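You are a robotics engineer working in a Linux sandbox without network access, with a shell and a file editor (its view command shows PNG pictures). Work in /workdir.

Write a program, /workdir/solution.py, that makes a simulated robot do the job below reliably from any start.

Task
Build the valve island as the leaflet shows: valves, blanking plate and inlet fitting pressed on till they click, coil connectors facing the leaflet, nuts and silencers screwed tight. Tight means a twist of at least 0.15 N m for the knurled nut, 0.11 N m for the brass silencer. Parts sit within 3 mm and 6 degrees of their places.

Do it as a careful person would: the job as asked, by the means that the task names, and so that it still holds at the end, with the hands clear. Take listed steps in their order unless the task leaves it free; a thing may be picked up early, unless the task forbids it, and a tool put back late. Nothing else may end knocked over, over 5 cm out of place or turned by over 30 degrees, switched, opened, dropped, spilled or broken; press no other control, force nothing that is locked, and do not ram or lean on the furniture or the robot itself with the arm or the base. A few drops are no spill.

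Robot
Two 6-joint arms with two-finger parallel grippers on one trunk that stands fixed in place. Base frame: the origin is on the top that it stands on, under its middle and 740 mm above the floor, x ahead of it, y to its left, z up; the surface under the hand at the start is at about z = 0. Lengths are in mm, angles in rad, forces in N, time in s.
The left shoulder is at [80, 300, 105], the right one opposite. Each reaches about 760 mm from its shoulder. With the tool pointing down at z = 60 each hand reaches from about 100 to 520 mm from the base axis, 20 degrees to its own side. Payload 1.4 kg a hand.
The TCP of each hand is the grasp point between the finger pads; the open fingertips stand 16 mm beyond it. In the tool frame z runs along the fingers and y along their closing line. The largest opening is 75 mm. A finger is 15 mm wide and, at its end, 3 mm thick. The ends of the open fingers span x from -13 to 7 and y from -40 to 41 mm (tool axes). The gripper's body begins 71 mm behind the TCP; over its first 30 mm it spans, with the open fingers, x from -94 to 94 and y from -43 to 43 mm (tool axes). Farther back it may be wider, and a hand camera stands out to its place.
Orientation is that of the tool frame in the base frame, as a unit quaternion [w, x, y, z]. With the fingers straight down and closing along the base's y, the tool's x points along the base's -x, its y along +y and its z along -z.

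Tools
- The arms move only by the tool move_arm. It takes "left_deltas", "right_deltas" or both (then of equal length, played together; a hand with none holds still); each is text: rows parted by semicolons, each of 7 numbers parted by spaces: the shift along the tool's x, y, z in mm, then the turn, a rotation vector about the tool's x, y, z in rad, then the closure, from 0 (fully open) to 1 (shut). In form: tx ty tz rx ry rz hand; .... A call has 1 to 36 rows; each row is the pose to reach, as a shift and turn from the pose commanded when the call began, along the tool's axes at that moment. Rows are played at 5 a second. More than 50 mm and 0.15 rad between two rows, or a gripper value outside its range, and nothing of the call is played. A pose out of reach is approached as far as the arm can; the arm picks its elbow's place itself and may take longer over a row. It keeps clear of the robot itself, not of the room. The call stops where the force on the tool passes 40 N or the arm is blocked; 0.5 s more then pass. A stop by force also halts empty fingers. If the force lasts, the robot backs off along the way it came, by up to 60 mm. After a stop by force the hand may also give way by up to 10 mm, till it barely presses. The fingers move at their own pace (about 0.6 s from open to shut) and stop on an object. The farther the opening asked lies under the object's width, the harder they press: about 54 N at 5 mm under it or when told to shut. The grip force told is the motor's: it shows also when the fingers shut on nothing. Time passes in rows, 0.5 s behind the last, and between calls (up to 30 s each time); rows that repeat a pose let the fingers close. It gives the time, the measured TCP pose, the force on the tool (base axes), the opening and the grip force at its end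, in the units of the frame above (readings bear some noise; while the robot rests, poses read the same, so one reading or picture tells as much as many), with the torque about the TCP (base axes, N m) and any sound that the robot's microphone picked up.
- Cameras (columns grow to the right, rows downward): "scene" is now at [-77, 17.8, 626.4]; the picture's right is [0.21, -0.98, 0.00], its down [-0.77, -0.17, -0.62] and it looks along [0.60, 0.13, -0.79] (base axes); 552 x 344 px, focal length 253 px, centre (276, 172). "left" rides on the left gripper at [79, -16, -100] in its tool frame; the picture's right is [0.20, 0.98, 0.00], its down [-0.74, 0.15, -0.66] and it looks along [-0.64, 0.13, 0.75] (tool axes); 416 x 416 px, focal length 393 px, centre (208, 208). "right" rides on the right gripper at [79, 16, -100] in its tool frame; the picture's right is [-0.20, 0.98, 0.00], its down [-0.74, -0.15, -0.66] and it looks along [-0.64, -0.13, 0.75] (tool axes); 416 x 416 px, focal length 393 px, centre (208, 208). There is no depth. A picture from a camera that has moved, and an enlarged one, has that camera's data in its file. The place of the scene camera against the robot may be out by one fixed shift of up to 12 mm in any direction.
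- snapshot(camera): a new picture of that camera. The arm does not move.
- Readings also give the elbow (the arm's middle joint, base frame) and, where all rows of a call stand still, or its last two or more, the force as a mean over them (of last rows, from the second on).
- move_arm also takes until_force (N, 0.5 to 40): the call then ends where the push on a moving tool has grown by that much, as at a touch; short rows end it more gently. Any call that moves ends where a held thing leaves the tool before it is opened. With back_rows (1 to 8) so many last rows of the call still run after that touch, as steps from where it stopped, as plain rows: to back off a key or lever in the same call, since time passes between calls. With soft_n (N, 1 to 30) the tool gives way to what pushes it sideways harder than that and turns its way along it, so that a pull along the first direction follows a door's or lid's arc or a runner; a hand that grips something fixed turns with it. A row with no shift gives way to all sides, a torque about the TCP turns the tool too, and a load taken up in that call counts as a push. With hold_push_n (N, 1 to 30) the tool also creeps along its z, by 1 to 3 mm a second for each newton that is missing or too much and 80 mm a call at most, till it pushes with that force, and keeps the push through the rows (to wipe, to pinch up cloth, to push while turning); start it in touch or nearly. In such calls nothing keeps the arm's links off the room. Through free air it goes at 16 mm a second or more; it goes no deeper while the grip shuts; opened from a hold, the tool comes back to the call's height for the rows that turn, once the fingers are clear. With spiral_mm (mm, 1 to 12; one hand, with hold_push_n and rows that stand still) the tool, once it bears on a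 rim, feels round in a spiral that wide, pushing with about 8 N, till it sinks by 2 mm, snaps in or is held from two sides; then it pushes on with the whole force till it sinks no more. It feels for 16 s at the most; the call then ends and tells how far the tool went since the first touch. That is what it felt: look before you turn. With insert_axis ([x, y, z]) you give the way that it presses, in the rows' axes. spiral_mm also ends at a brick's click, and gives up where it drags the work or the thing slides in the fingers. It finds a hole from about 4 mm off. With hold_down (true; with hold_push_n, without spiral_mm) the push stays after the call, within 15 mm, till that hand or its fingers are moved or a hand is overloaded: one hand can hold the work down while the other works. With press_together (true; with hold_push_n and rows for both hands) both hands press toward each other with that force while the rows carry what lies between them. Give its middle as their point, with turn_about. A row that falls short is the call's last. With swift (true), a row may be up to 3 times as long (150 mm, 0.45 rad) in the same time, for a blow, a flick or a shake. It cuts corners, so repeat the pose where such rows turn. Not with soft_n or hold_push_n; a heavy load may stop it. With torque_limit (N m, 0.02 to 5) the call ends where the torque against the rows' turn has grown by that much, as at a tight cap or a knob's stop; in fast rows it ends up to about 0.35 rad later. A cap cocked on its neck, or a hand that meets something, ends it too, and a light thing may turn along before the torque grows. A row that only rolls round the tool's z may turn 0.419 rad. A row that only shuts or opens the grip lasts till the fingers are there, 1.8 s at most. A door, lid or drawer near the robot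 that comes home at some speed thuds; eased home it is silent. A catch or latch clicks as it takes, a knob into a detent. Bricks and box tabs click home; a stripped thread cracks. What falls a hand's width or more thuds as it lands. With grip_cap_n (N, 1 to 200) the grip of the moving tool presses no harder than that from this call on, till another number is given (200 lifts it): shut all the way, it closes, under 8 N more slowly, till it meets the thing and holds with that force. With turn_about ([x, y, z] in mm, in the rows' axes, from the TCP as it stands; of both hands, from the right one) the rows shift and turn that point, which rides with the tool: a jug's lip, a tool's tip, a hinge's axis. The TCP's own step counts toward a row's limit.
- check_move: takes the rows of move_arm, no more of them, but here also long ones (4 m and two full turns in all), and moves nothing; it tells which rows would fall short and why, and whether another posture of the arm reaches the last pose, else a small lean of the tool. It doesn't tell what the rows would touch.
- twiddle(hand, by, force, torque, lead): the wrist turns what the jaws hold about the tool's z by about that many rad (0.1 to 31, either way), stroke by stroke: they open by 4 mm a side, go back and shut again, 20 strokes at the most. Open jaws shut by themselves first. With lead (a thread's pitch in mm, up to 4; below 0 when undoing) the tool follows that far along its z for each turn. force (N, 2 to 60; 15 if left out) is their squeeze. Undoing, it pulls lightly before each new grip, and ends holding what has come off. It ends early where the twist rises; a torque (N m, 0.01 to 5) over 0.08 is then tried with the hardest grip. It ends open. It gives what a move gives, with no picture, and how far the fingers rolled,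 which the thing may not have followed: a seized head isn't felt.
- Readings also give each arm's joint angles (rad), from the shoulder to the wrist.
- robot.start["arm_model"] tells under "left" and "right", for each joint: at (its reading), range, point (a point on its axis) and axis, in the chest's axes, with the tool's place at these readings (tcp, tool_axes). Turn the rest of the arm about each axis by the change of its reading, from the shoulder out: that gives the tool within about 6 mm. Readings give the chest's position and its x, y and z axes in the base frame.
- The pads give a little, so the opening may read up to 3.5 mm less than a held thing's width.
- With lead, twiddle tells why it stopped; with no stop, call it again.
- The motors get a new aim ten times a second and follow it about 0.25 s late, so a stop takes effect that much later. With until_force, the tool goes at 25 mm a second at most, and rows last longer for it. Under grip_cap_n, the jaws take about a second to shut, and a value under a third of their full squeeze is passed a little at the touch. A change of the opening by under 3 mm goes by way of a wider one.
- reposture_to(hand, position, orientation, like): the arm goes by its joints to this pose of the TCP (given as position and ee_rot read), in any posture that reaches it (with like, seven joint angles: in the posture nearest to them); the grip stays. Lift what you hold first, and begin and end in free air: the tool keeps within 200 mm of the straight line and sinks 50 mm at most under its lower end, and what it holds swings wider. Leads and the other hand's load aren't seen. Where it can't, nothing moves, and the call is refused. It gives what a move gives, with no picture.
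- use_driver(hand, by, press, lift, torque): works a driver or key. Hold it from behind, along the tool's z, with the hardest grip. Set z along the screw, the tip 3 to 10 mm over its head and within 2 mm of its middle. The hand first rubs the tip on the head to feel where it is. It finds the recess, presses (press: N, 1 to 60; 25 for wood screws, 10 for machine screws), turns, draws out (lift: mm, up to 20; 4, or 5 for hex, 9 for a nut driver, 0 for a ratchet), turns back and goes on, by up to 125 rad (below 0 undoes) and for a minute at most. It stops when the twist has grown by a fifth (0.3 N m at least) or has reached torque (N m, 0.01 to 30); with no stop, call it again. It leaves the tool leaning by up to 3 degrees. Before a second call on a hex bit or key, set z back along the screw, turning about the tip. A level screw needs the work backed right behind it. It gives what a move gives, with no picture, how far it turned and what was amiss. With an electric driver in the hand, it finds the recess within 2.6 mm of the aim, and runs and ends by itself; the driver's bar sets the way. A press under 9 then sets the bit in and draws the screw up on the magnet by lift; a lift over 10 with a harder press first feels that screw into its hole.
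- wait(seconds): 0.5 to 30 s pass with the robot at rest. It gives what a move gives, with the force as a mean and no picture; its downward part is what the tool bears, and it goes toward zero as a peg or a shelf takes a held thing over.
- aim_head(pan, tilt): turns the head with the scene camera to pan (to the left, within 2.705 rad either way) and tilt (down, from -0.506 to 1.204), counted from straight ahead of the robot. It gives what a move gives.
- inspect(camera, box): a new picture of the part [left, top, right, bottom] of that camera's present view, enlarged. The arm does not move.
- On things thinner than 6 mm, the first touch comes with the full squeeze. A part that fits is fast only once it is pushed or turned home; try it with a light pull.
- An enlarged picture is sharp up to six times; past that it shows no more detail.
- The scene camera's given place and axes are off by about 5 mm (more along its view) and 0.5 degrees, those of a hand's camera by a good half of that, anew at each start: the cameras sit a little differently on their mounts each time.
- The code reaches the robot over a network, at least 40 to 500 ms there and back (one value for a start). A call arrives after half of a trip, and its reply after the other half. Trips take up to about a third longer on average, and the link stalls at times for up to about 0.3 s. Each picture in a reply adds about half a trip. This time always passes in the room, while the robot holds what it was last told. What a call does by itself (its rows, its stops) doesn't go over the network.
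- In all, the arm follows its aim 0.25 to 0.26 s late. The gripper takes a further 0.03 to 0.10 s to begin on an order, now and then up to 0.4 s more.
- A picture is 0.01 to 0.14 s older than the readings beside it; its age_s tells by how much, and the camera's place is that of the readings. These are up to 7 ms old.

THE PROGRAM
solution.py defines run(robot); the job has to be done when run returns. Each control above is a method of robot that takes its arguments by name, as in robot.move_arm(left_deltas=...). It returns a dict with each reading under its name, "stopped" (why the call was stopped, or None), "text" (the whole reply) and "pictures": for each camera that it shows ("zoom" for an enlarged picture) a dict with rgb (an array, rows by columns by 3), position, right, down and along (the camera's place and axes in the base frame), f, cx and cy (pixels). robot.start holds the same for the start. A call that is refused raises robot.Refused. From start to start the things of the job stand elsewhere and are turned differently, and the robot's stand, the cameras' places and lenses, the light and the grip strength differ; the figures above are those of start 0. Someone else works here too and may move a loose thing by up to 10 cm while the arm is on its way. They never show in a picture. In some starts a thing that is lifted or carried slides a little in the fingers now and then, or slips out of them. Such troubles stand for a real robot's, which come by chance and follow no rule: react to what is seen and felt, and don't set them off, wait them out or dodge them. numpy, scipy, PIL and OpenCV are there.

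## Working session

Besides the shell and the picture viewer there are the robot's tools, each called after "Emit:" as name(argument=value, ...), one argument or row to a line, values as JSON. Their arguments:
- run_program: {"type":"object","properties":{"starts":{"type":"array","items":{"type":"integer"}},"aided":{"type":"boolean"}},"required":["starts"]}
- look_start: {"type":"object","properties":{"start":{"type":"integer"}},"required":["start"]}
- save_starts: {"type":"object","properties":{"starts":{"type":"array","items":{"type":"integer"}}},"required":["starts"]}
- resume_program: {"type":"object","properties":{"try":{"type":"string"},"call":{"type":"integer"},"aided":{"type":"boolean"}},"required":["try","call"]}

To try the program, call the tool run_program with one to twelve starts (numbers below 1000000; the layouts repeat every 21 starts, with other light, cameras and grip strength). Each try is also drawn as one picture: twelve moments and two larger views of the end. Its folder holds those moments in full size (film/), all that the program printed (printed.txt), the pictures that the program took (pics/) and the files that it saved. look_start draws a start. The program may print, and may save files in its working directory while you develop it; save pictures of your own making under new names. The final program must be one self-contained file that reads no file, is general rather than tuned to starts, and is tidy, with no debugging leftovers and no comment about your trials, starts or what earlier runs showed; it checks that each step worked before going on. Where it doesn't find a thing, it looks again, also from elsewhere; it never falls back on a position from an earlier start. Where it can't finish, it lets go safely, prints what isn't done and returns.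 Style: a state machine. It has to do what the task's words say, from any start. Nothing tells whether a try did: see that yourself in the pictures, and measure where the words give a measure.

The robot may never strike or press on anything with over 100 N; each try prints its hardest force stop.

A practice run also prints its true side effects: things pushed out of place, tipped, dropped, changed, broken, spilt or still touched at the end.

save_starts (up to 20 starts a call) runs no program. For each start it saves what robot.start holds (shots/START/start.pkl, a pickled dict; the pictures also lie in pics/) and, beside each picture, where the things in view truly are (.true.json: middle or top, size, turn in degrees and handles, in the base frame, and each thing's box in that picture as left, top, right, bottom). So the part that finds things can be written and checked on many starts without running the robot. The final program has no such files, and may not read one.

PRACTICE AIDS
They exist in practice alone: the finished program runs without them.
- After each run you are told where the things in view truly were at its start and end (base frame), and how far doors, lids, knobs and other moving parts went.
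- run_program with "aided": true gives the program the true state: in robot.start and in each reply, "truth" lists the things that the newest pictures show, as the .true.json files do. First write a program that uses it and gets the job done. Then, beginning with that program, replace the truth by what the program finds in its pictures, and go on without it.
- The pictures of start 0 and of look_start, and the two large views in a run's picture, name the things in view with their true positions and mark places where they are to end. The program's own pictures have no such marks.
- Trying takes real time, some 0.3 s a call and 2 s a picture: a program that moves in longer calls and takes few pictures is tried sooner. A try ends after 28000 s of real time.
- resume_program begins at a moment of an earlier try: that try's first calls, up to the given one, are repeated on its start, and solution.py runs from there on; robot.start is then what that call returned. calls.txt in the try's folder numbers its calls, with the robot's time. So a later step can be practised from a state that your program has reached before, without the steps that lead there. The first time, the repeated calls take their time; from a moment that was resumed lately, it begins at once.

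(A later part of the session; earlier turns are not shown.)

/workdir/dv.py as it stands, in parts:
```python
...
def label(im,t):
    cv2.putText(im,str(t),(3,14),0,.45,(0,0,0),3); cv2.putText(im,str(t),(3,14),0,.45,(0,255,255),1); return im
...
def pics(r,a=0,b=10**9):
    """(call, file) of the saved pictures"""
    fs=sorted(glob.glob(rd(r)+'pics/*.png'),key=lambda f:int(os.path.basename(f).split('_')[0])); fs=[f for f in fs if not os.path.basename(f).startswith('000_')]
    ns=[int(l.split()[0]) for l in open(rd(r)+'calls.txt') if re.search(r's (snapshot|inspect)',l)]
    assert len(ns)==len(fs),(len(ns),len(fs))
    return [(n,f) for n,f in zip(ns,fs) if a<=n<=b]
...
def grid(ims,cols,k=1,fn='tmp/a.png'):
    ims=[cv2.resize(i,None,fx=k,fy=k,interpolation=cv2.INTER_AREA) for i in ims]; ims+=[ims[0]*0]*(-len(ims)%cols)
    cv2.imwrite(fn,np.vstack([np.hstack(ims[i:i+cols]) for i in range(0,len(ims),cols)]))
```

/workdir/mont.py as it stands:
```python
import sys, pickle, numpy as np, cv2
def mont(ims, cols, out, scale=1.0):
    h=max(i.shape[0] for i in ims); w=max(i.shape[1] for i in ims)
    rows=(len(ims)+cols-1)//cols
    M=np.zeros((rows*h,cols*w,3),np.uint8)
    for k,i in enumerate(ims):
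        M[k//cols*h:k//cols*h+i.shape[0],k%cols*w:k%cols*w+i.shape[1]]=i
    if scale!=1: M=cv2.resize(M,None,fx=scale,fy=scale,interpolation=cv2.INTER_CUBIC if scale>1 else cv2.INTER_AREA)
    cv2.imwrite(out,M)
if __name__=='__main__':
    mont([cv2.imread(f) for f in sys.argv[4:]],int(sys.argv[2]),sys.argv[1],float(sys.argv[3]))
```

Emit:
run_program(
  starts=[320,321,322,323,324,325,326,327,328,329,330,331],
)

```text
start 320: the program ran to its end; ended at 2991 s after 1529 calls; force stops 0; side effects: none; picture: runs/052_start320/film.png
truly, at the start (base frame, mm): solenoid coil middle [726.0, -427.0, 14.0], turned 108.0 degrees; solenoid coil middle [784.0, -383.0, 14.0], turned 77.0 degrees; solenoid coil middle [416.0, -126.0, 14.0], turned 58.0 degrees; solenoid coil middle [549.0, -457.0, 14.0], turned 89.0 degrees; blue valve middle [333.0, 43.0, 33.0], turned 20.0 degrees; knurled nut middle [346.0, -46.0, 8.0], turned -172.0 degrees; red valve middle [314.0, -340.0, 33.0], turned 70.0 degrees; knurled nut middle [691.0, -339.0, 8.0], turned 100.0 degrees; green valve middle [394.0, 178.0, 33.0], turned -72.0 degrees; knurled nut middle [584.0, -120.0, 8.0], turned 24.0 degrees; yellow valve middle [226.0, -121.0, 33.0], turned -52.0 degrees; knurled nut middle [485.0, -196.0, 8.0], turned -99.0 degrees; brass silencer middle [258.0, -258.0, 22.0], turned -91.0 degrees; brass silencer middle [419.0, -390.0, 22.0], turned 53.0 degrees; blue inlet fitting middle [400.0, -313.0, 20.0], turned 174.0 degrees; blanking plate middle [132.0, 114.0, 8.0], turned -15.0 degrees
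truly, at the end (base frame, mm): solenoid coil middle [452.0, -218.0, 82.0], turned -50.0 degrees; solenoid coil middle [483.0, -251.0, 82.0], turned -44.0 degrees; solenoid coil middle [353.0, -121.0, 82.0], turned -46.0 degrees; solenoid coil middle [387.0, -153.0, 82.0], turned -44.0 degrees; blue valve middle [336.0, -138.0, 73.0], turned -46.0 degrees; knurled nut middle [350.0, -125.0, 104.0], turned -165.0 degrees; red valve middle [368.0, -170.0, 73.0], turned -46.0 degrees; knurled nut middle [480.0, -255.0, 104.0], turned 167.0 degrees; green valve middle [433.0, -235.0, 73.0], turned -46.0 degrees; knurled nut middle [447.0, -222.0, 104.0], turned 60.0 degrees; yellow valve middle [466.0, -268.0, 73.0], turned -46.0 degrees; knurled nut middle [382.0, -157.0, 104.0], turned -62.0 degrees; brass silencer middle [301.0, -103.0, 53.0], turned 74.0 degrees; brass silencer middle [534.0, -336.0, 53.0], turned 20.0 degrees; blue inlet fitting middle [501.0, -303.0, 46.0], turned -46.0 degrees; blanking plate middle [401.0, -203.0, 48.0], turned -45.0 degrees
Catches heard to hold: 6. Tight: silencer 0.21 N m, silencer 0.19 N m, nut 0.15 N m, nut 0.29 N m, nut 0.25 N m, nut 0.24 N m.
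The valve island is built.

start 321: the program ran to its end; ended at 2399 s after 1375 calls; force stops 0; side effects: none; picture: runs/052_start321/film.png
truly, at the start (base frame, mm): solenoid coil middle [69.0, -83.0, 14.0], turned 122.0 degrees; solenoid coil middle [142.0, 270.0, 14.0], turned 179.0 degrees; solenoid coil middle [378.0, 174.0, 14.0], turned -83.0 degrees; solenoid coil middle [111.0, 23.0, 14.0], turned -155.0 degrees; blue valve middle [312.0, 624.0, 33.0], turned 37.0 degrees; knurled nut middle [484.0, -42.0, 8.0], turned 42.0 degrees; red valve middle [53.0, 493.0, 33.0], turned -28.0 degrees; green valve middle [217.0, 684.0, 33.0], turned -125.0 degrees; knurled nut middle [415.0, -29.0, 8.0], turned 21.0 degrees; yellow valve middle [319.0, 756.0, 33.0], turned -56.0 degrees; knurled nut middle [199.0, 262.0, 8.0], turned -92.0 degrees; brass silencer middle [441.0, 285.0, 22.0], turned 176.0 degrees; blue inlet fitting middle [196.0, 183.0, 9.0], turned 140.0 degrees; blanking plate middle [416.0, 717.0, 8.0], turned 136.0 degrees; leaflet middle [589.0, 395.0, 133.0], turned -93.0 degrees
truly, at the end (base frame, mm): solenoid coil middle [315.0, 231.0, 82.0], turned -92.0 degrees; solenoid coil middle [315.0, 368.0, 82.0], turned -91.0 degrees; solenoid coil middle [315.0, 276.0, 82.0], turned -91.0 degrees; solenoid coil middle [315.0, 414.0, 82.0], turned -94.0 degrees; blue valve middle [290.0, 415.0, 73.0], turned -91.0 degrees; knurled nut middle [309.0, 231.0, 104.0], turned 118.0 degrees; red valve middle [290.0, 369.0, 73.0], turned -90.0 degrees; knurled nut middle [309.0, 369.0, 104.0], turned -45.0 degrees; green valve middle [290.0, 277.0, 73.0], turned -91.0 degrees; knurled nut middle [309.0, 277.0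, 104.0], turned 100.0 degrees; yellow valve middle [290.0, 231.0, 73.0], turned -91.0 degrees; knurled nut middle [309.0, 415.0, 104.0], turned -101.0 degrees; brass silencer middle [290.0, 135.0, 53.0], turned -120.0 degrees; brass silencer middle [290.0, 465.0, 53.0], turned 10.0 degrees; blue inlet fitting middle [290.0, 182.0, 46.0], turned -123.0 degrees; blanking plate middle [290.0, 323.0, 48.0], turned -90.0 degrees
Catches heard to hold: 6. Tight: silencer 0.26 N m, silencer 0.25 N m, nut 0.35 N m, nut 0.44 N m, nut 0.30 N m, nut 0.31 N m.
The valve island is built.

start 322: the simulator could not run this start; take another

start 323: the program ran to its end; ended at 3538 s after 1994 calls; force stops 0; side effects: none; picture: runs/052_start323/film.png
truly, at the start (base frame, mm): solenoid coil middle [88.0, 78.0, 14.0], turned -72.0 degrees; solenoid coil middle [209.0, 64.0, 14.0], turned -139.0 degrees; solenoid coil middle [188.0, 233.0, 14.0], turned -135.0 degrees; solenoid coil middle [291.0, -4.0, 14.0], turned -78.0 degrees; blue valve middle [747.0, 341.0, 33.0], turned -89.0 degrees; knurled nut middle [319.0, 210.0, 8.0], turned 126.0 degrees; red valve middle [324.0, 333.0, 33.0], turned 9.0 degrees; knurled nut middle [380.0, -105.0, 8.0], turned -70.0 degrees; green valve middle [518.0, 497.0, 33.0], turned 61.0 degrees; knurled nut middle [231.0, -125.0, 8.0], turned 68.0 degrees; yellow valve middle [816.0, 378.0, 33.0], turned 35.0 degrees; knurled nut middle [417.0, 84.0, 8.0], turned 23.0 degrees; brass silencer middle [561.0, 393.0, 22.0], turned -52.0 degrees; brass silencer middle [496.0, 432.0, 22.0], turned 146.0 degrees; blue inlet fitting middle [619.0, 346.0, 20.0], turned -142.0 degrees; leaflet middle [664.0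, 8.0, 133.0], turned -131.0 degrees
truly, at the end (base frame, mm): solenoid coil middle [516.0, 283.0, 82.0], turned -134.0 degrees; solenoid coil middle [483.0, 250.0, 82.0], turned -137.0 degrees; blue valve middle [499.0, 301.0, 73.0], turned -135.0 degrees; knurled nut middle [548.0, 256.0, 12.0], turned 159.0 degrees; red valve middle [466.0, 268.0, 73.0], turned -136.0 degrees; green valve middle [402.0, 203.0, 74.0], turned -136.0 degrees; knurled nut middle [479.0, 254.0, 104.0], turned -169.0 degrees; knurled nut middle [512.0, 287.0, 104.0], turned -40.0 degrees; brass silencer middle [534.0, 336.0, 53.0], turned -105.0 degrees; blanking plate middle [433.0, 235.0, 48.0], turned -135.0 degrees
Trouble in SET_DOWN: the yellow has slipped out
Trouble in SET_DOWN: the yellow has slipped out
Trouble in FETCH: the yellow is not where it was
Trouble in FETCH: the blue has slipped out
Trouble in FETCH: the blue has slipped out
Trouble in VERIFY: the nut on the coil on the blue valve is not in its place
Trouble in CHOOSE: the nut can't be got at
Trouble in CHOOSE: the nut can't be got at
Trouble in CHOOSE: the nut can't be got at
Trouble in CHOOSE: the nut can't be got at
Trouble in CHOOSE: the nut can't be got at
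Trouble in CHOOSE: the nut can't be got at
Trouble in CHOOSE: the nut can't be got at
Trouble in CHOOSE: the nut can't be got at
Trouble in CHOOSE: the nut can't be got at
Trouble in CHOOSE: the nut can't be got at
Trouble in CHOOSE: the nut can't be got at
Trouble in CHOOSE: the nut can't be got at
Trouble in CHOOSE: the nut can't be got at
Trouble in CHOOSE: the nut can't be got at
Trouble in CHOOSE: the nut can't be got at
Trouble in CHOOSE: the nut can't be got at
Trouble in CHOOSE: the nut can't be got at
Trouble in CHOOSE: the nut can't be got at
Trouble in CHOOSE: the nut can't be got at
Trouble in CHOOSE: the nut can't be got at
Trouble in CHOOSE: the nut can't be got at
Trouble in CHOOSE: the nut can't be got at
Catches heard to hold: 6. Tight: silencer 0.37 N m, silencer 0.30 N m, nut 0.30 N m, nut 0.20 N m, nut 0.27 N m.
Not done: nut on the coil on the yellow valve

start 324: the program ran to its end; ended at 2105 s after 1412 calls; force stops 0; side effects: none; picture: runs/052_start324/film.png
truly, at the start (base frame, mm): solenoid coil middle [507.0, -288.0, 14.0], turned 174.0 degrees; solenoid coil middle [291.0, -321.0, 14.0], turned 86.0 degrees; solenoid coil middle [393.0, -375.0, 14.0], turned -85.0 degrees; blue valve middle [45.0, -81.0, 33.0], turned -39.0 degrees; knurled nut middle [620.0, -408.0, 8.0], turned 24.0 degrees; red valve middle [320.0, -119.0, 33.0], turned -136.0 degrees; knurled nut middle [674.0, -212.0, 8.0], turned 144.0 degrees; green valve middle [211.0, -291.0, 33.0], turned -153.0 degrees; knurled nut middle [410.0, -170.0, 8.0], turned 129.0 degrees; yellow valve middle [-46.0, 107.0, 33.0], turned 176.0 degrees; knurled nut middle [567.0, -470.0, 8.0], turned -68.0 degrees; brass silencer middle [386.0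, -17.0, 22.0], turned -32.0 degrees; brass silencer middle [149.0, -94.0, 22.0], turned -2.0 degrees; blue inlet fitting middle [272.0, 30.0, 20.0], turned -138.0 degrees; blanking plate middle [290.0, 183.0, 8.0], turned 138.0 degrees; leaflet middle [563.0, 23.0, 133.0], turned -48.0 degrees
truly, at the end (base frame, mm): solenoid coil middle [316.0, -153.0, 82.0], turned -44.0 degrees; solenoid coil middle [283.0, -120.0, 82.0], turned -44.0 degrees; solenoid coil middle [380.0, -218.0, 82.0], turned -45.0 degrees; solenoid coil middle [413.0, -251.0, 82.0], turned -48.0 degrees; blue valve middle [265.0, -138.0, 73.0], turned -46.0 degrees; knurled nut middle [376.0, -222.0, 104.0], turned 57.0 degrees; red valve middle [298.0, -170.0, 73.0], turned -46.0 degrees; knurled nut middle [409.0, -255.0, 104.0], turned 158.0 degrees; green valve middle [363.0, -235.0, 73.0], turned -46.0 degrees; knurled nut middle [279.0, -125.0, 104.0], turned -137.0 degrees; yellow valve middle [395.0, -268.0, 73.0], turned -46.0 degrees; knurled nut middle [311.0, -157.0, 104.0], turned 26.0 degrees; brass silencer middle [463.0, -336.0, 53.0], turned -122.0 degrees; brass silencer middle [230.0, -103.0, 53.0], turned 147.0 degrees; blue inlet fitting middle [430.0, -303.0, 46.0], turned -166.0 degrees; blanking plate middle [330.0, -203.0, 48.0], turned -45.0 degrees
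Catches heard to hold: 6. Tight: silencer 0.29 N m, silencer 0.31 N m, nut 0.35 N m, nut 0.37 N m, nut 0.25 N m, nut 0.39 N m.
The valve island is built.

start 325: the program ran to its end; ended at 2245 s after 1376 calls; force stops 0; side effects: none; picture: runs/052_start325/film.png
truly, at the start (base frame, mm): solenoid coil middle [499.0, -47.0, 14.0], turned -137.0 degrees; solenoid coil middle [319.0, -268.0, 14.0], turned -26.0 degrees; solenoid coil middle [508.0, -176.0, 14.0], turned 148.0 degrees; solenoid coil middle [608.0, -389.0, 14.0], turned 42.0 degrees; blue valve middle [206.0, -141.0, 33.0], turned 144.0 degrees; knurled nut middle [457.0, -333.0, 8.0], turned -139.0 degrees; red valve middle [306.0, 220.0, 33.0], turned -33.0 degrees; green valve middle [291.0, 7.0, 33.0], turned -153.0 degrees; yellow valve middle [116.0, 12.0, 33.0], turned -111.0 degrees; knurled nut middle [569.0, -416.0, 8.0], turned -168.0 degrees; brass silencer middle [358.0, 103.0, 22.0], turned 99.0 degrees; brass silencer middle [597.0, -161.0, 22.0], turned 87.0 degrees; blue inlet fitting middle [249.0, -218.0, 20.0], turned 5.0 degrees; blanking plate middle [86.0, 120.0, 8.0], turned -17.0 degrees; leaflet middle [566.0, 113.0, 133.0], turned -45.0 degrees
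truly, at the end (base frame, mm): solenoid coil middle [416.0, -182.0, 82.0], turned -44.0 degrees; solenoid coil middle [318.0, -86.0, 82.0], turned -46.0 degrees; solenoid coil middle [351.0, -118.0, 82.0], turned -44.0 degrees; solenoid coil middle [448.0, -215.0, 82.0], turned -44.0 degrees; blue valve middle [301.0, -103.0, 73.0], turned -46.0 degrees; knurled nut middle [314.0, -89.0, 104.0], turned 33.0 degrees; red valve middle [333.0, -135.0, 73.0], turned -46.0 degrees; knurled nut middle [347.0, -122.0, 104.0], turned -105.0 degrees; green valve middle [398.0, -200.0, 73.0], turned -46.0 degrees; knurled nut middle [444.0, -220.0, 104.0], turned -47.0 degrees; yellow valve middle [431.0, -233.0, 73.0], turned -46.0 degrees; knurled nut middle [412.0, -187.0, 104.0], turned -87.0 degrees; brass silencer middle [265.0, -67.0, 53.0], turned 134.0 degrees; brass silencer middle [499.0, -301.0, 53.0], turned 151.0 degrees; blue inlet fitting middle [465.0, -267.0, 46.0], turned 131.0 degrees; blanking plate middle [366.0, -168.0, 48.0], turned -46.0 degrees
Catches heard to hold: 6. Tight: silencer 0.27 N m, silencer 0.22 N m, nut 0.28 N m, nut 0.19 N m, nut 0.21 N m, nut 0.31 N m.
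The valve island is built.

start 326: the program ran to its end; ended at 2856 s after 1548 calls; force stops 0; side effects: none; picture: runs/052_start326/film.png
truly, at the start (base frame, mm): solenoid coil middle [338.0, 95.0, 14.0], turned 17.0 degrees; solenoid coil middle [155.0, 30.0, 14.0], turned -82.0 degrees; solenoid coil middle [107.0, -98.0, 14.0], turned 6.0 degrees; solenoid coil middle [408.0, -61.0, 14.0], turned 119.0 degrees; blue valve middle [352.0, 374.0, 33.0], turned -96.0 degrees; knurled nut middle [548.0, 292.0, 8.0], turned 18.0 degrees; red valve middle [809.0, 417.0, 33.0], turned -173.0 degrees; knurled nut middle [174.0, 303.0, 8.0], turned 81.0 degrees; green valve middle [687.0, 653.0, 33.0], turned -52.0 degrees; knurled nut middle [84.0, 108.0, 8.0], turned -33.0 degrees; yellow valve middle [683.0, 391.0, 33.0], turned 118.0 degrees; knurled nut middle [159.0, -40.0, 8.0], turned -125.0 degrees; brass silencer middle [573.0, 474.0, 22.0], turned 108.0 degrees; brass silencer middle [420.0, 152.0, 9.0], turned -64.0 degrees; blue inlet fitting middle [252.0, 265.0, 20.0], turned -173.0 degrees; blanking plate middle [522.0, 410.0, 8.0], turned 56.0 degrees
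truly, at the end (base frame, mm): solenoid coil middle [412.0, 250.0, 82.0], turned -135.0 degrees; solenoid coil middle [446.0, 283.0, 82.0], turned -135.0 degrees; solenoid coil middle [348.0, 185.0, 82.0], turned -136.0 degrees; solenoid coil middle [315.0, 152.0, 82.0], turned -136.0 degrees; blue valve middle [428.0, 301.0, 73.0], turned -136.0 degrees; knurled nut middle [311.0, 156.0, 104.0], turned -8.0 degrees; red valve middle [395.0, 268.0, 73.0], turned -135.0 degrees; knurled nut middle [441.0, 287.0, 104.0], turned -108.0 degrees; green valve middle [331.0, 203.0, 74.0], turned -136.0 degrees; knurled nut middle [409.0, 255.0, 104.0], turned 152.0 degrees; yellow valve middle [298.0, 170.0, 73.0], turned -136.0 degrees; knurled nut middle [345.0, 190.0, 104.0], turned -15.0 degrees; brass silencer middle [463.0, 336.0, 53.0], turned 122.0 degrees; blue inlet fitting middle [263.0, 136.0, 46.0], turned -114.0 degrees; blanking plate middle [363.0, 235.0, 48.0], turned -135.0 degrees
Trouble in PUSH: the red can't be pushed
Trouble in PUSH: the red can't be pushed
Trouble in PUSH: the red can't be pushed
Catches heard to hold: 6. Tight: silencer 0.30 N m, silencer 0.22 N m, nut 0.29 N m, nut 0.30 N m, nut 0.25 N m, nut 0.30 N m.
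The valve island is built.

start 327: the program ran to its end; ended at 4475 s after 2682 calls; force stops 0; side effects: none; picture: runs/052_start327/film.png
truly, at the start (base frame, mm): solenoid coil middle [189.0, 86.0, 14.0], turned -86.0 degrees; solenoid coil middle [243.0, 239.0, 14.0], turned 96.0 degrees; solenoid coil middle [351.0, 70.0, 14.0], turned -71.0 degrees; solenoid coil middle [365.0, -156.0, 14.0], turned 155.0 degrees; blue valve middle [379.0, 493.0, 33.0], turned 15.0 degrees; knurled nut middle [120.0, -30.0, 8.0], turned -1.0 degrees; red valve middle [332.0, 321.0, 33.0], turned -131.0 degrees; knurled nut middle [479.0, 166.0, 8.0], turned -68.0 degrees; green valve middle [651.0, 332.0, 33.0], turned -19.0 degrees; knurled nut middle [155.0, -70.0, 8.0], turned 25.0 degrees; yellow valve middle [780.0, 536.0, 33.0], turned 60.0 degrees; knurled nut middle [252.0, 28.0, 8.0], turned -178.0 degrees; brass silencer middle [699.0, 397.0, 22.0], turned -70.0 degrees; brass silencer middle [303.0, -30.0, 22.0], turned -172.0 degrees; blue inlet fitting middle [472.0, 387.0, 20.0], turned 91.0 degrees; blanking plate middle [538.0, 460.0, 8.0], turned 92.0 degrees
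truly, at the end (base frame, mm): solenoid coil middle [516.0, 282.0, 82.0], turned -130.0 degrees; solenoid coil middle [119.0, -37.0, 42.0], turned 141.0 degrees; solenoid coil middle [418.0, 185.0, 82.0], turned -135.0 degrees; solenoid coil middle [386.0, 153.0, 82.0], turned -135.0 degrees; blue valve middle [499.0, 301.0, 73.0], turned -136.0 degrees; knurled nut middle [123.0, -32.0, 71.0], turned -1.0 degrees; red valve middle [136.0, -19.0, 33.0], turned 136.0 degrees; knurled nut middle [479.0, 166.0, 8.0], turned -68.0 degrees; green valve middle [401.0, 203.0, 73.0], turned -135.0 degrees; knurled nut middle [468.0, 255.0, 50.0], turned -66.0 degrees; yellow valve middle [368.0, 170.0, 73.0], turned -136.0 degrees; knurled nut middle [512.0, 287.0, 104.0], turned 145.0 degrees; brass silencer middle [301.0, 103.0, 53.0], turned 166.0 degrees; brass silencer middle [534.0, 336.0, 53.0], turned 45.0 degrees; blue inlet fitting middle [334.0, 136.0, 46.0], turned -89.0 degrees; blanking plate middle [433.0, 235.0, 48.0], turned -135.0 degrees
Trouble in INSERT: the silencer has slipped out
Trouble in FETCH: the plate is not where it was
Trouble in INSERT: the island is not where it should be
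Trouble in INSERT: the island is not where it should be
Trouble in VERIFY: the nut on the coil on the red valve is not in its place
Trouble in VERIFY: the nut on the coil on the red valve is not in its place
Trouble in INSERT: the island is not where it should be
Trouble in INSERT: the island is not where it should be
Trouble in INSERT: the island is not where it should be
Trouble in INSERT: the island is not where it should be
Trouble in INSERT: the island is not where it should be
Trouble in INSERT: the island is not where it should be
Trouble in INSERT: the island is not where it should be
Trouble in INSERT: the island is not where it should be
Trouble in VERIFY: the nut on the coil on the red valve is not in its place
Catches heard to hold: 5. Tight: silencer 0.31 N m, silencer 0.29 N m, nut 0.38 N m.
Not done: nut on the coil on the red valve, nut on the coil on the green valve, nut on the coil on the yellow valve

start 328: the program ran to its end; ended at 1768 s after 1158 calls; force stops 0; side effects: none; picture: runs/052_start328/film.png
truly, at the start (base frame, mm): solenoid coil middle [498.0, -264.0, 14.0], turned -61.0 degrees; solenoid coil middle [397.0, -351.0, 14.0], turned -119.0 degrees; solenoid coil middle [597.0, -327.0, 14.0], turned -74.0 degrees; solenoid coil middle [689.0, -364.0, 14.0], turned 125.0 degrees; blue valve middle [23.0, 116.0, 33.0], turned 179.0 degrees; knurled nut middle [261.0, 59.0, 8.0], turned -132.0 degrees; red valve middle [237.0, -343.0, 33.0], turned 112.0 degrees; green valve middle [333.0, -115.0, 33.0], turned -124.0 degrees; yellow valve middle [229.0, 135.0, 33.0], turned -105.0 degrees; knurled nut middle [222.0, -252.0, 8.0], turned 104.0 degrees; brass silencer middle [310.0, 98.0, 22.0],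 turned 18.0 degrees; brass silencer middle [425.0, -66.0, 22.0], turned -41.0 degrees; blue inlet fitting middle [278.0, -226.0, 20.0], turned -179.0 degrees; blanking plate middle [105.0, -13.0, 8.0], turned 116.0 degrees; leaflet middle [562.0, 44.0, 133.0], turned -42.0 degrees
truly, at the end (base frame, mm): solenoid coil middle [498.0, -264.0, 14.0], turned -61.0 degrees; solenoid coil middle [326.0, -484.0, 14.0], turned -179.0 degrees; solenoid coil middle [356.0, -369.0, 14.0], turned 180.0 degrees; solenoid coil middle [576.0, -376.0, 14.0], turned 126.0 degrees; knurled nut middle [261.0, 59.0, 8.0], turned -132.0 degrees; red valve middle [237.0, -343.0, 33.0], turned 112.0 degrees; green valve middle [398.0, -497.0, 33.0], turned 150.0 degrees; knurled nut middle [344.0, -424.0, 8.0], turned -85.0 degrees; knurled nut middle [222.0, -252.0, 8.0], turned 104.0 degrees; brass silencer middle [310.0, 98.0, 22.0], turned 18.0 degrees; brass silencer middle [419.0, -40.0, 22.0], turned -52.0 degrees; blue inlet fitting middle [278.0, -226.0, 20.0], turned -179.0 degrees; leaflet middle [562.0, 44.0, 133.0], turned -42.0 degrees
Trouble in FETCH: the fingers don't get round the green
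Trouble in FETCH: the fingers don't get round the coil
Trouble in FETCH: the fingers don't get round the coil
Trouble in FETCH: the fingers don't get round the coil
Trouble in INSERT: the island is not where it should be
Trouble in INSERT: the island is not where it should be
Trouble in INSERT: the silencer does not go in
Trouble in INSERT: the silencer does not go in
Trouble in INSERT: the island is not where it should be
Trouble in INSERT: the island is not where it should be
Trouble in INSERT: the island is not where it should be
Trouble in INSERT: the island is not where it should be
Trouble in INSERT: the silencer does not go in
Trouble in INSERT: the silencer does not go in
Trouble in INSERT: the island is not where it should be
Trouble in INSERT: the island is not where it should be
Trouble in INSERT: the island is not where it should be
Trouble in INSERT: the island is not where it should be
Catches heard to hold: 0. Tight: nothing.
Not done: silencer, silencer, fitting, plate, blue valve, red valve, green valve, yellow valve, coil on the blue valve, coil on the red valve, coil on the green valve, coil on the yellow valve, nut on the coil on the blue valve, nut on the coil on the red valve, nut on the coil on the green valve, nut on the coil on the yellow valve

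start 329: the program ran to its end; ended at 2059 s after 1268 calls; force stops 0; side effects: none; picture: runs/052_start329/film.png
truly, at the start (base frame, mm): solenoid coil middle [102.0, 121.0, 14.0], turned 149.0 degrees; solenoid coil middle [181.0, 257.0, 14.0], turned 87.0 degrees; solenoid coil middle [259.0, 78.0, 14.0], turned -53.0 degrees; solenoid coil middle [165.0, 32.0, 14.0], turned -101.0 degrees; knurled nut middle [230.0, 362.0, 8.0], turned -171.0 degrees; red valve middle [663.0, 429.0, 33.0], turned 153.0 degrees; knurled nut middle [255.0, -97.0, 8.0], turned 95.0 degrees; green valve middle [686.0, 281.0, 33.0], turned 18.0 degrees; knurled nut middle [296.0, 377.0, 8.0], turned 163.0 degrees; knurled nut middle [307.0, 174.0, 8.0], turned 54.0 degrees; brass silencer middle [335.0, 357.0, 9.0], turned 43.0 degrees; brass silencer middle [331.0, 50.0, 22.0], turned 124.0 degrees; blue inlet fitting middle [425.0, 180.0, 20.0], turned 30.0 degrees; blanking plate middle [760.0, 584.0, 8.0], turned 17.0 degrees; leaflet middle [543.0, 33.0, 133.0], turned -144.0 degrees
truly, at the end (base frame, mm): solenoid coil middle [445.0, 353.0, 82.0], turned -136.0 degrees; solenoid coil middle [413.0, 321.0, 82.0], turned -136.0 degrees; solenoid coil middle [314.0, 223.0, 82.0], turned -136.0 degrees; solenoid coil middle [348.0, 255.0, 82.0], turned -136.0 degrees; blue valve middle [428.0, 371.0, 73.0], turned -136.0 degrees; knurled nut middle [441.0, 358.0, 104.0], turned -61.0 degrees; red valve middle [395.0, 339.0, 73.0], turned -136.0 degrees; knurled nut middle [311.0, 227.0, 104.0], turned -137.0 degrees; green valve middle [330.0, 273.0, 73.0], turned -136.0 degrees; knurled nut middle [408.0, 325.0, 104.0], turned -180.0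 degrees; yellow valve middle [298.0, 241.0, 73.0], turned -136.0 degrees; knurled nut middle [343.0, 260.0, 104.0], turned 179.0 degrees; brass silencer middle [463.0, 407.0, 53.0], turned -48.0 degrees; brass silencer middle [230.0, 173.0, 53.0], turned 78.0 degrees; blue inlet fitting middle [263.0, 206.0, 46.0], turned 149.0 degrees; blanking plate middle [363.0, 306.0, 48.0], turned -135.0 degrees
Catches heard to hold: 6. Tight: silencer 0.35 N m, silencer 0.30 N m, nut 0.29 N m, nut 0.36 N m, nut 0.28 N m, nut 0.30 N m.
The valve island is built.

start 330: the program ran to its end; ended at 1909 s after 1271 calls; force stops 0; side effects: none; picture: runs/052_start330/film.png
truly, at the start (base frame, mm): solenoid coil middle [316.0, -424.0, 14.0], turned -25.0 degrees; solenoid coil middle [254.0, -360.0, 14.0], turned -44.0 degrees; blue valve middle [277.0, 191.0, 33.0], turned 7.0 degrees; knurled nut middle [562.0, -321.0, 8.0], turned 116.0 degrees; red valve middle [296.0, 80.0, 33.0], turned 131.0 degrees; knurled nut middle [357.0, -358.0, 8.0], turned 137.0 degrees; green valve middle [161.0, -278.0, 33.0], turned -172.0 degrees; knurled nut middle [601.0, -255.0, 8.0], turned 54.0 degrees; yellow valve middle [201.0, 108.0, 33.0], turned -115.0 degrees; knurled nut middle [494.0, -174.0, 8.0], turned -148.0 degrees; brass silencer middle [366.0, 23.0, 22.0], turned -68.0 degrees; brass silencer middle [252.0, -254.0, 22.0], turned -143.0 degrees; blue inlet fitting middle [338.0, -94.0, 20.0], turned 138.0 degrees; blanking plate middle [129.0, -87.0, 8.0], turned -125.0 degrees; leaflet middle [556.0, 67.0, 133.0], turned -48.0 degrees
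truly, at the end (base frame, mm): solenoid coil middle [315.0, -153.0, 82.0], turned -44.0 degrees; solenoid coil middle [380.0, -218.0, 82.0], turned -44.0 degrees; solenoid coil middle [412.0, -250.0, 82.0], turned -44.0 degrees; solenoid coil middle [283.0, -121.0, 82.0], turned -47.0 degrees; blue valve middle [265.0, -138.0, 73.0], turned -46.0 degrees; knurled nut middle [376.0, -222.0, 104.0], turned -179.0 degrees; red valve middle [298.0, -170.0, 73.0], turned -46.0 degrees; knurled nut middle [279.0, -125.0, 104.0], turned 18.0 degrees; green valve middle [362.0, -235.0, 73.0], turned -46.0 degrees; knurled nut middle [408.0, -254.0, 104.0], turned 104.0 degrees; yellow valve middle [395.0, -268.0, 73.0], turned -45.0 degrees; knurled nut middle [311.0, -157.0, 104.0], turned -164.0 degrees; brass silencer middle [463.0, -336.0, 53.0], turned 96.0 degrees; blue inlet fitting middle [430.0, -303.0, 46.0], turned 48.0 degrees; blanking plate middle [330.0, -203.0, 48.0], turned -45.0 degrees; leaflet middle [556.0, 67.0, 133.0], turned -48.0 degrees
Trouble in FETCH: the nut is not where it was
Catches heard to hold: 6. Tight: silencer 0.22 N m, silencer 0.21 N m, nut 0.23 N m, nut 0.32 N m, nut 0.21 N m, nut 0.27 N m.
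The valve island is built.

start 331: the program ran to its end; ended at 2087 s after 1351 calls; force stops 0; side effects: none; picture: runs/052_start331/film.png
truly, at the start (base frame, mm): solenoid coil middle [47.0, -126.0, 14.0], turned -80.0 degrees; solenoid coil middle [43.0, 132.0, 14.0], turned 72.0 degrees; solenoid coil middle [149.0, 335.0, 14.0], turned -105.0 degrees; solenoid coil middle [125.0, 4.0, 14.0], turned 126.0 degrees; blue valve middle [547.0, 316.0, 33.0], turned 160.0 degrees; knurled nut middle [299.0, 104.0, 8.0], turned 37.0 degrees; red valve middle [224.0, 456.0, 33.0], turned 78.0 degrees; knurled nut middle [478.0, 248.0, 8.0], turned 122.0 degrees; green valve middle [461.0, 384.0, 33.0], turned -53.0 degrees; knurled nut middle [401.0, 191.0, 8.0], turned 87.0 degrees; yellow valve middle [324.0, 491.0, 33.0], turned 166.0 degrees; knurled nut middle [-17.0, 331.0, 8.0], turned -85.0 degrees; brass silencer middle [505.0, 508.0, 22.0], turned -131.0 degrees; brass silencer middle [274.0, 190.0, 22.0], turned 4.0 degrees; blue inlet fitting middle [377.0, 270.0, 20.0], turned -19.0 degrees; blanking plate middle [643.0, 531.0, 8.0], turned 125.0 degrees
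truly, at the end (base frame, mm): solenoid coil middle [278.0, 256.0, 82.0], turned -137.0 degrees; solenoid coil middle [374.0, 353.0, 82.0], turned -137.0 degrees; solenoid coil middle [245.0, 224.0, 82.0], turned -135.0 degrees; solenoid coil middle [342.0, 321.0, 82.0], turned -138.0 degrees; blue valve middle [357.0, 371.0, 73.0], turned -136.0 degrees; knurled nut middle [338.0, 325.0, 104.0], turned -95.0 degrees; red valve middle [325.0, 339.0, 73.0], turned -136.0 degrees; knurled nut middle [241.0, 228.0, 104.0], turned 20.0 degrees; green valve middle [260.0, 274.0, 74.0], turned -136.0 degrees; knurled nut middle [274.0, 261.0, 104.0], turned 147.0 degrees; yellow valve middle [227.0, 242.0, 73.0], turned -136.0 degrees; knurled nut middle [370.0, 358.0, 104.0], turned -43.0 degrees; brass silencer middle [392.0, 407.0, 53.0], turned 137.0 degrees; blue inlet fitting middle [192.0, 206.0, 46.0], turned 103.0 degrees; blanking plate middle [292.0, 306.0, 48.0], turned -135.0 degrees; leaflet middle [502.0, 39.0, 133.0], turned -128.0 degrees
Catches heard to hold: 6. Tight: silencer 0.24 N m, silencer 0.20 N m, nut 0.30 N m, nut 0.27 N m, nut 0.23 N m, nut 0.23 N m.
The valve island is built.
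```

```bash
cd /workdir; for d in runs/052_* runs/049_*; do echo -n "${d#runs/} $(stat -c %y $d/calls.txt 2>/dev/null| cut -c12-16) $(ls $d/pics/*.png 2>/dev/null | wc -l); "; done; cat > tmp/sheet.py <<'EOF'
exec(open("dv.py").read())
import sys
r,a,b,n=sys.argv[1],int(sys.argv[2]),int(sys.argv[3]),int(sys.argv[4]); fn=sys.argv[5]; zoom=len(sys.argv)>6
P=[(k,f) for k,f in pics(r,a,b) if zoom or 'zoom' not in f]
P=[P[i] for i in sorted(set(np.linspace(0,len(P)-1,n).astype(int)))]
grid([label(cv2.resize((255*(cv2.imread(f)/255)**.75).astype('u1'),(260,260)),'%d %s'%(k,f.split('_')[-1][0])) for k,f in P],6,fn=fn)
EOF
./py tmp/sheet.py 052_start328 30 420 30 tmp/a.png; ./py tmp/sheet.py 052_start327 900 1900 30 tmp/b.png
```

```text
052_start320 00:00 326; 052_start321 00:00 334; 052_start323 00:00 570; 052_start324 00:00 329; 052_start325 00:00 296; 052_start326 00:00 348; 052_start327 00:00 823; 052_start328 00:00 251; 052_start329 00:00 289; 052_start330 00:00 279; 052_start331 00:00 316; 049_start308 00:00 334; 049_start310 00:00 333; 049_start311 00:00 278; 049_start312 00:00 429; 049_start313 00:00 430; 049_start314 00:00 276; 049_start315 00:00 388; 049_start316 00:00 400; 049_start317 00:00 409; 049_start318 00:00 307; 049_start319 00:00 381; 
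```

View /workdir/tmp/a.png

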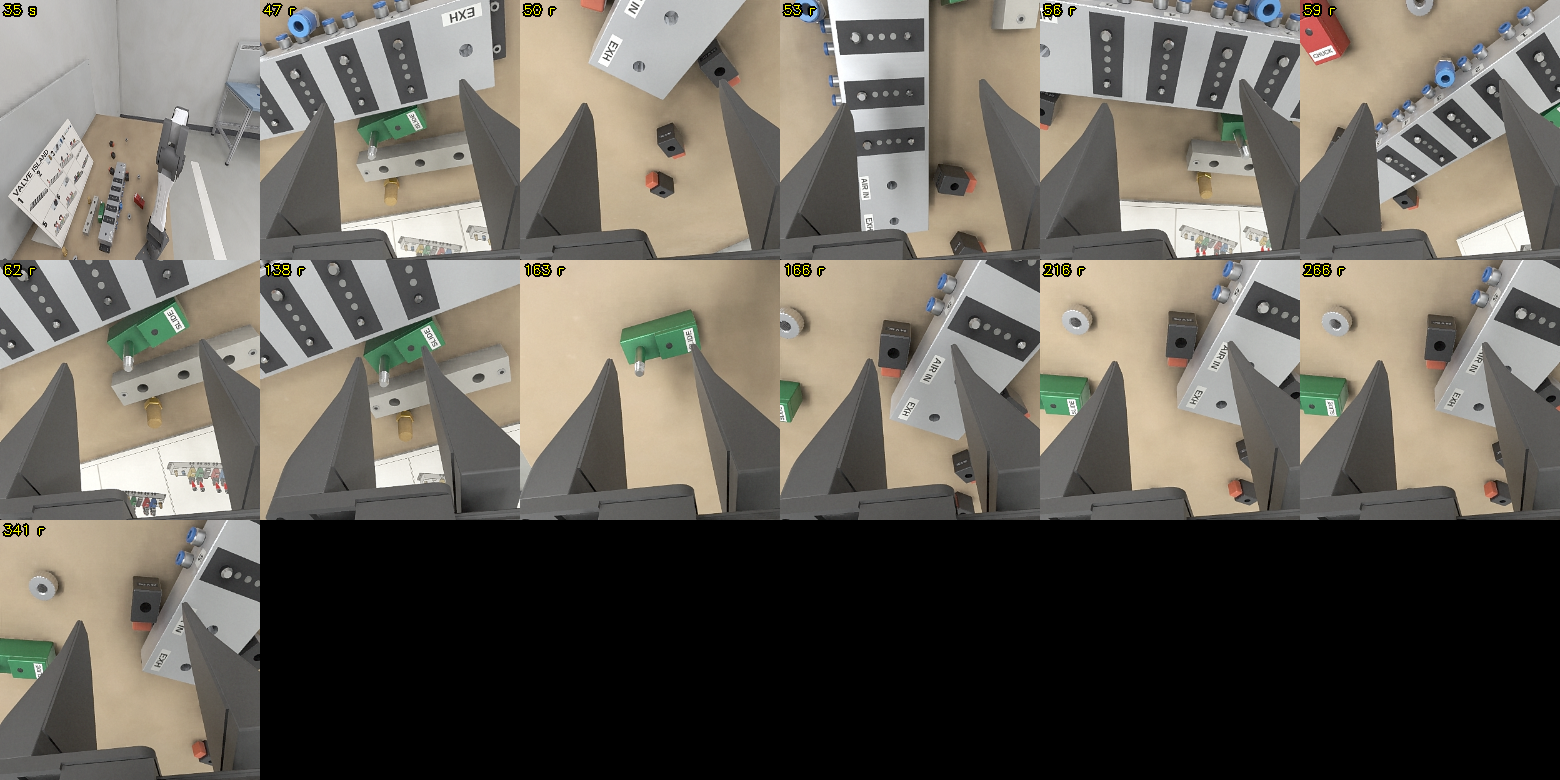

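View /workdir/tmp/b.png

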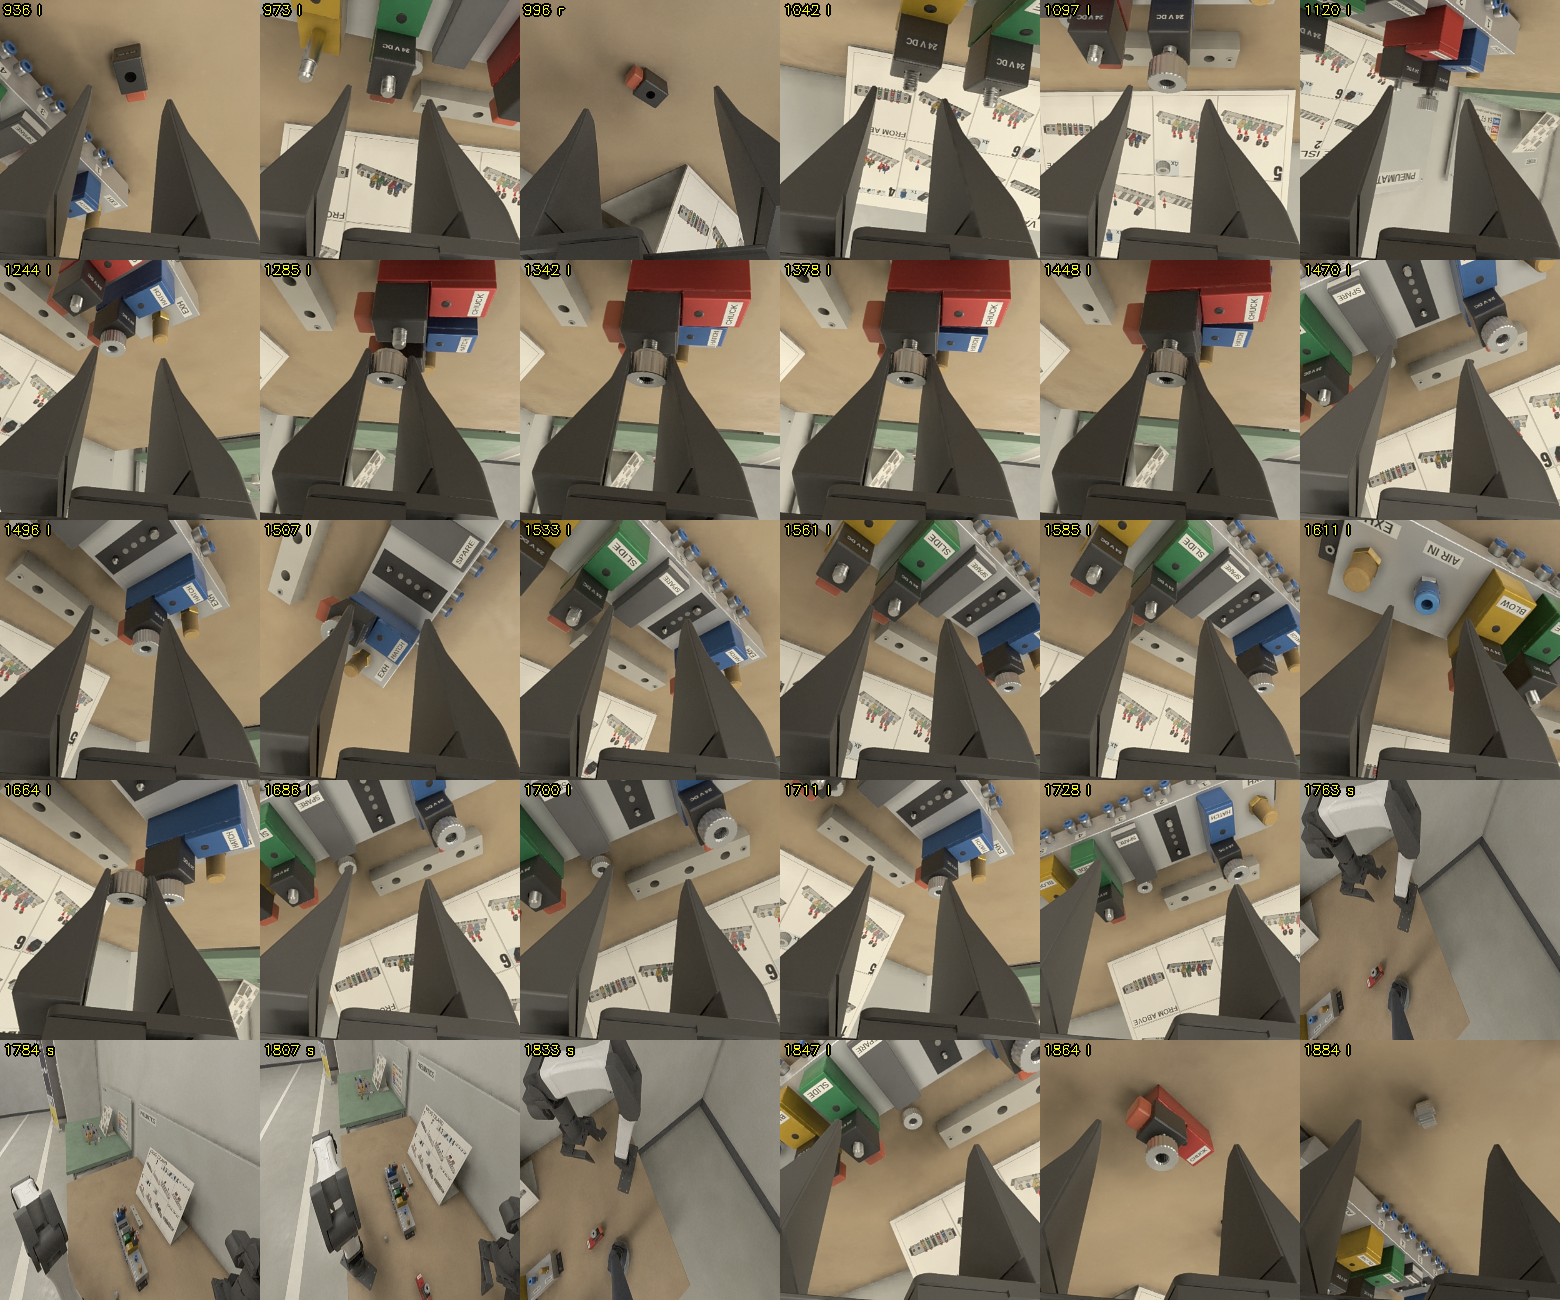

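Emit:
save_starts(
  starts=[328,327,323],
)

```text
shots/328: start.pkl, pics/000_scene.true.json, pics/000_right.true.json, pics/000_left.true.json
shots/327: start.pkl, pics/000_scene.true.json, pics/000_right.true.json, pics/000_left.true.json
shots/323: start.pkl, pics/000_scene.true.json, pics/000_right.true.json, pics/000_left.true.json
```

```bash
cd /workdir && cat src/f_see.py | sed -n 1,75p; head -60 runs/052_start328/calls.txt | awk '{printf "%s:%s ",$1,substr($4,1,4)}'; ls runs/052_start328/pics/*.png | head -40 | xargs -n1 basename | tr '\n' ' '; sed -n 1280,1345p runs/052_start327/calls.txt | awk '{printf "%s:%s:%s ",$1,$2,substr($4,1,4)}'; ./py tmp/sheet.py 052_start327 1280 1345 18 tmp/b.png z;  ./py tmp/sheet.py 052_start323 1150 1700 30 tmp/a.png
```

```text
# ----------------------------------------------------------------------------------------------------------
# Finding the manifold and reading the leaflet
# ----------------------------------------------------------------------------------------------------------

def plane_pixels(picture, T, xs, ys):
    """Where a grid in the x-y plane of the pose T lies in the picture."""
    x, y = np.meshgrid(xs, ys)
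    return picture.project(apply(T, np.dstack([x, y, 0 * x])))


def search(shape, T, picture, point, span, turns=(0,), covers=(), grain=1.5):
    """The pose near T, turned about the vertical through a point and slid in the picture, that fits best."""
    found = []
    for turn in turns:
        turned = about(rz(turn), point) @ T
        scores, slides = slide_scores(shape, turned, picture, span, grain, covers)
        best = np.unravel_index(scores.argmax(), scores.shape)
        found.append((scores[best], swing(turned, picture, point, slides[best])))
    return max(found, key=lambda f: f[0])[1]


def spot_manifold(picture):
    """A rough pose of the manifold, up to a half turn, from its row of dark gaskets; None if there is no such row."""
    grain = 4.0
    xs, ys = np.arange(-200, 1000, grain), np.arange(-800, 800, grain)
    plan = sample(picture.tones[..., 0], plane_pixels(picture, shift(z=DECK), xs, ys))
    grid = np.dstack(np.meshgrid(*[np.arange(-38, 39) * grain] * 2))
    found = []
    for yaw in np.arange(0, math.pi, 5 * DEG):
        along, across = np.abs(grid @ rz(yaw)[:2, :2]).transpose(2, 0, 1)
        pitch = STATIONS[1] - STATIONS[0]
        inside = ((along < 2.5 * pitch + 8) & (across < 32)).astype(np.float32)
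        stripes = inside * np.clip(-3 * np.cos(2 * math.pi * along / pitch), -1, 1).astype(np.float32)
        stripes -= inside * stripes.sum() / inside.sum()
        match, mean, square = (cv2.filter2D(image, -1, kernel / inside.sum())
                               for image, kernel in ((plan, stripes), (plan, inside), (plan * plan, inside)))
        match /= np.sqrt(np.maximum(square - mean * mean, 0) + 0.02)
        row, column = np.unravel_index(match.argmax(), match.shape)
        found.append((match.max(), pose(rz(yaw), (xs[column], ys[row], 0))))
    match, T = max(found, key=lambda f: f[0])
    return T if match > 0.45 else None


def fit_manifold(picture, rough):
    """The manifold's pose from one that spot_manifold gave, or None."""
    middle, fits = apply(rough, DECK * UP), []
    for turn, level in itertools.product((0, math.pi), (DECK - 14, DECK, DECK + 14)):
        T = shift(*(picture.on_level(picture.project(middle), level) - middle)) @ rough @ pose(rz(turn)) @ shift(-STATIONS[2])
        T = fit_edges(MANIFOLD, T, [picture], [20, 20, 4, 0.005, 0.005, 0.1], reach=12, rounds=7).T
        fits.append(fit_edges(MANIFOLD, T, [picture], [20, 20, 10, 0.004, 0.004, 0.1], reach=4))
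    best = max(fits, key=lambda f: f.support)
    trace("manifold", [f.support for f in fits])
    return best.T if best.support > 0.7 else None


def on_table(T, picture, point):
    """T levelled, and moved along the line of sight to one of its points till it stands on the table."""
    R = rz(yaw_of(T))
    return pose(R, picture.on_level(picture.project(apply(T, point)), point[2]) - R @ point)


def find_rack(picture, M):
    """The pose of the empty rack that is screwed down between the manifold and the leaflet, or None."""
    top, fits = RACK.high * UP, []
    for x in (-100, 0, 100):
        guess = M @ shift(x, 120)
        T = on_table(search(RACK, guess, picture, apply(guess, top), 55, grain=3), picture, top)
        fits.append(fit_edges(RACK, T, [picture], [10, 10, 0.5, 0.003, 0.003, 0.05], reach=6))
    best = max(fits, key=lambda f: f.support)
    trace("rack", [f.support for f in fits], (inv(M) @ best.T)[:3, 3])
    return best.T if best.support > 0.6 else None


def find_leaflet(picture, M):
    """The pose of the sheet that leans behind the manifold, or None."""
1:repo 2:move 3:repo 4:move 5:aim_ 6:snap 7:insp 8:insp 9:insp 10:insp 11:aim_ 12:snap 13:insp 14:aim_ 15:snap 16:insp 17:aim_ 18:snap 19:insp 20:aim_ 21:snap 22:insp 23:insp 24:insp 25:insp 26:insp 27:insp 28:insp 29:insp 30:insp 31:insp 32:insp 33:insp 34:aim_ 35:snap 36:insp 37:insp 38:insp 39:insp 40:insp 41:insp 42:insp 43:insp 44:insp 45:chec 46:move 47:snap 48:chec 49:move 50:snap 51:chec 52:move 53:snap 54:chec 55:move 56:snap 57:chec 58:move 59:snap 60:chec 000_left.png 000_right.png 000_scene.png 007_scene.png 008_zoom.png 009_zoom.png 010_zoom.png 011_zoom.png 014_scene.png 015_zoom.png 018_scene.png 019_zoom.png 021_scene.png 022_zoom.png 024_scene.png 025_zoom.png 026_zoom.png 027_zoom.png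 028_zoom.png 030_zoom.png 031_zoom.png 032_zoom.png 033_zoom.png 035_zoom.png 036_zoom.png 037_zoom.png 039_zoom.png 041_scene.png 042_zoom.png 043_zoom.png 044_zoom.png 045_zoom.png 046_zoom.png 047_zoom.png 048_zoom.png 049_zoom.png 051_zoom.png 055_right.png 058_right.png 062_right.png 1280:2268.3:move 1281:2268.7:insp 1282:2269.5:chec 1283:2277.6:move 1284:2279.5:move 1285:2279.9:snap 1286:2280.6:insp 1287:2281.2:snap 1288:2283.2:move 1289:2284.9:move 1290:2286.6:move 1291:2287.9:move 1292:2289.2:move 1293:2289.6:insp 1294:2290.2:snap 1295:2292.2:move 1296:2293.4:move 1297:2295.1:move 1298:2296.4:move 1299:2298.2:move 1300:2299.5:move 1301:2301.2:move 1302:2302.9:move 1303:2304.5:move 1304:2305.8:move 1305:2307.1:move 1306:2308.3:move 1307:2310.0:move 1308:2311.5:move 1309:2312.8:move 1310:2313.2:insp 1311:2313.8:snap 1312:2315.4:move 1313:2316.7:move 1314:2318.1:move 1315:2319.3:move 1316:2320.6:move 1317:2321.9:move 1318:2323.2:move 1319:2324.5:move 1320:2325.7:move 1321:2327.0:move 1322:2328.3:move 1323:2329.6:move 1324:2331.2:move 1325:2332.7:move 1326:2334.3:move 1327:2334.8:insp 1328:2335.4:snap 1329:2337.3:move 1330:2339.0:move 1331:2340.7:move 1332:2342.0:move 1333:2343.3:move 1334:2344.9:move 1335:2346.4:move 1336:2348.1:move 1337:2349.3:move 1338:2350.6:move 1339:2351.9:move 1340:2353.8:move 1341:2354.2:insp 1342:2354.9:snap 1343:2356.3:repo 1344:2358.2:move 1345:2358.6:chec 
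```

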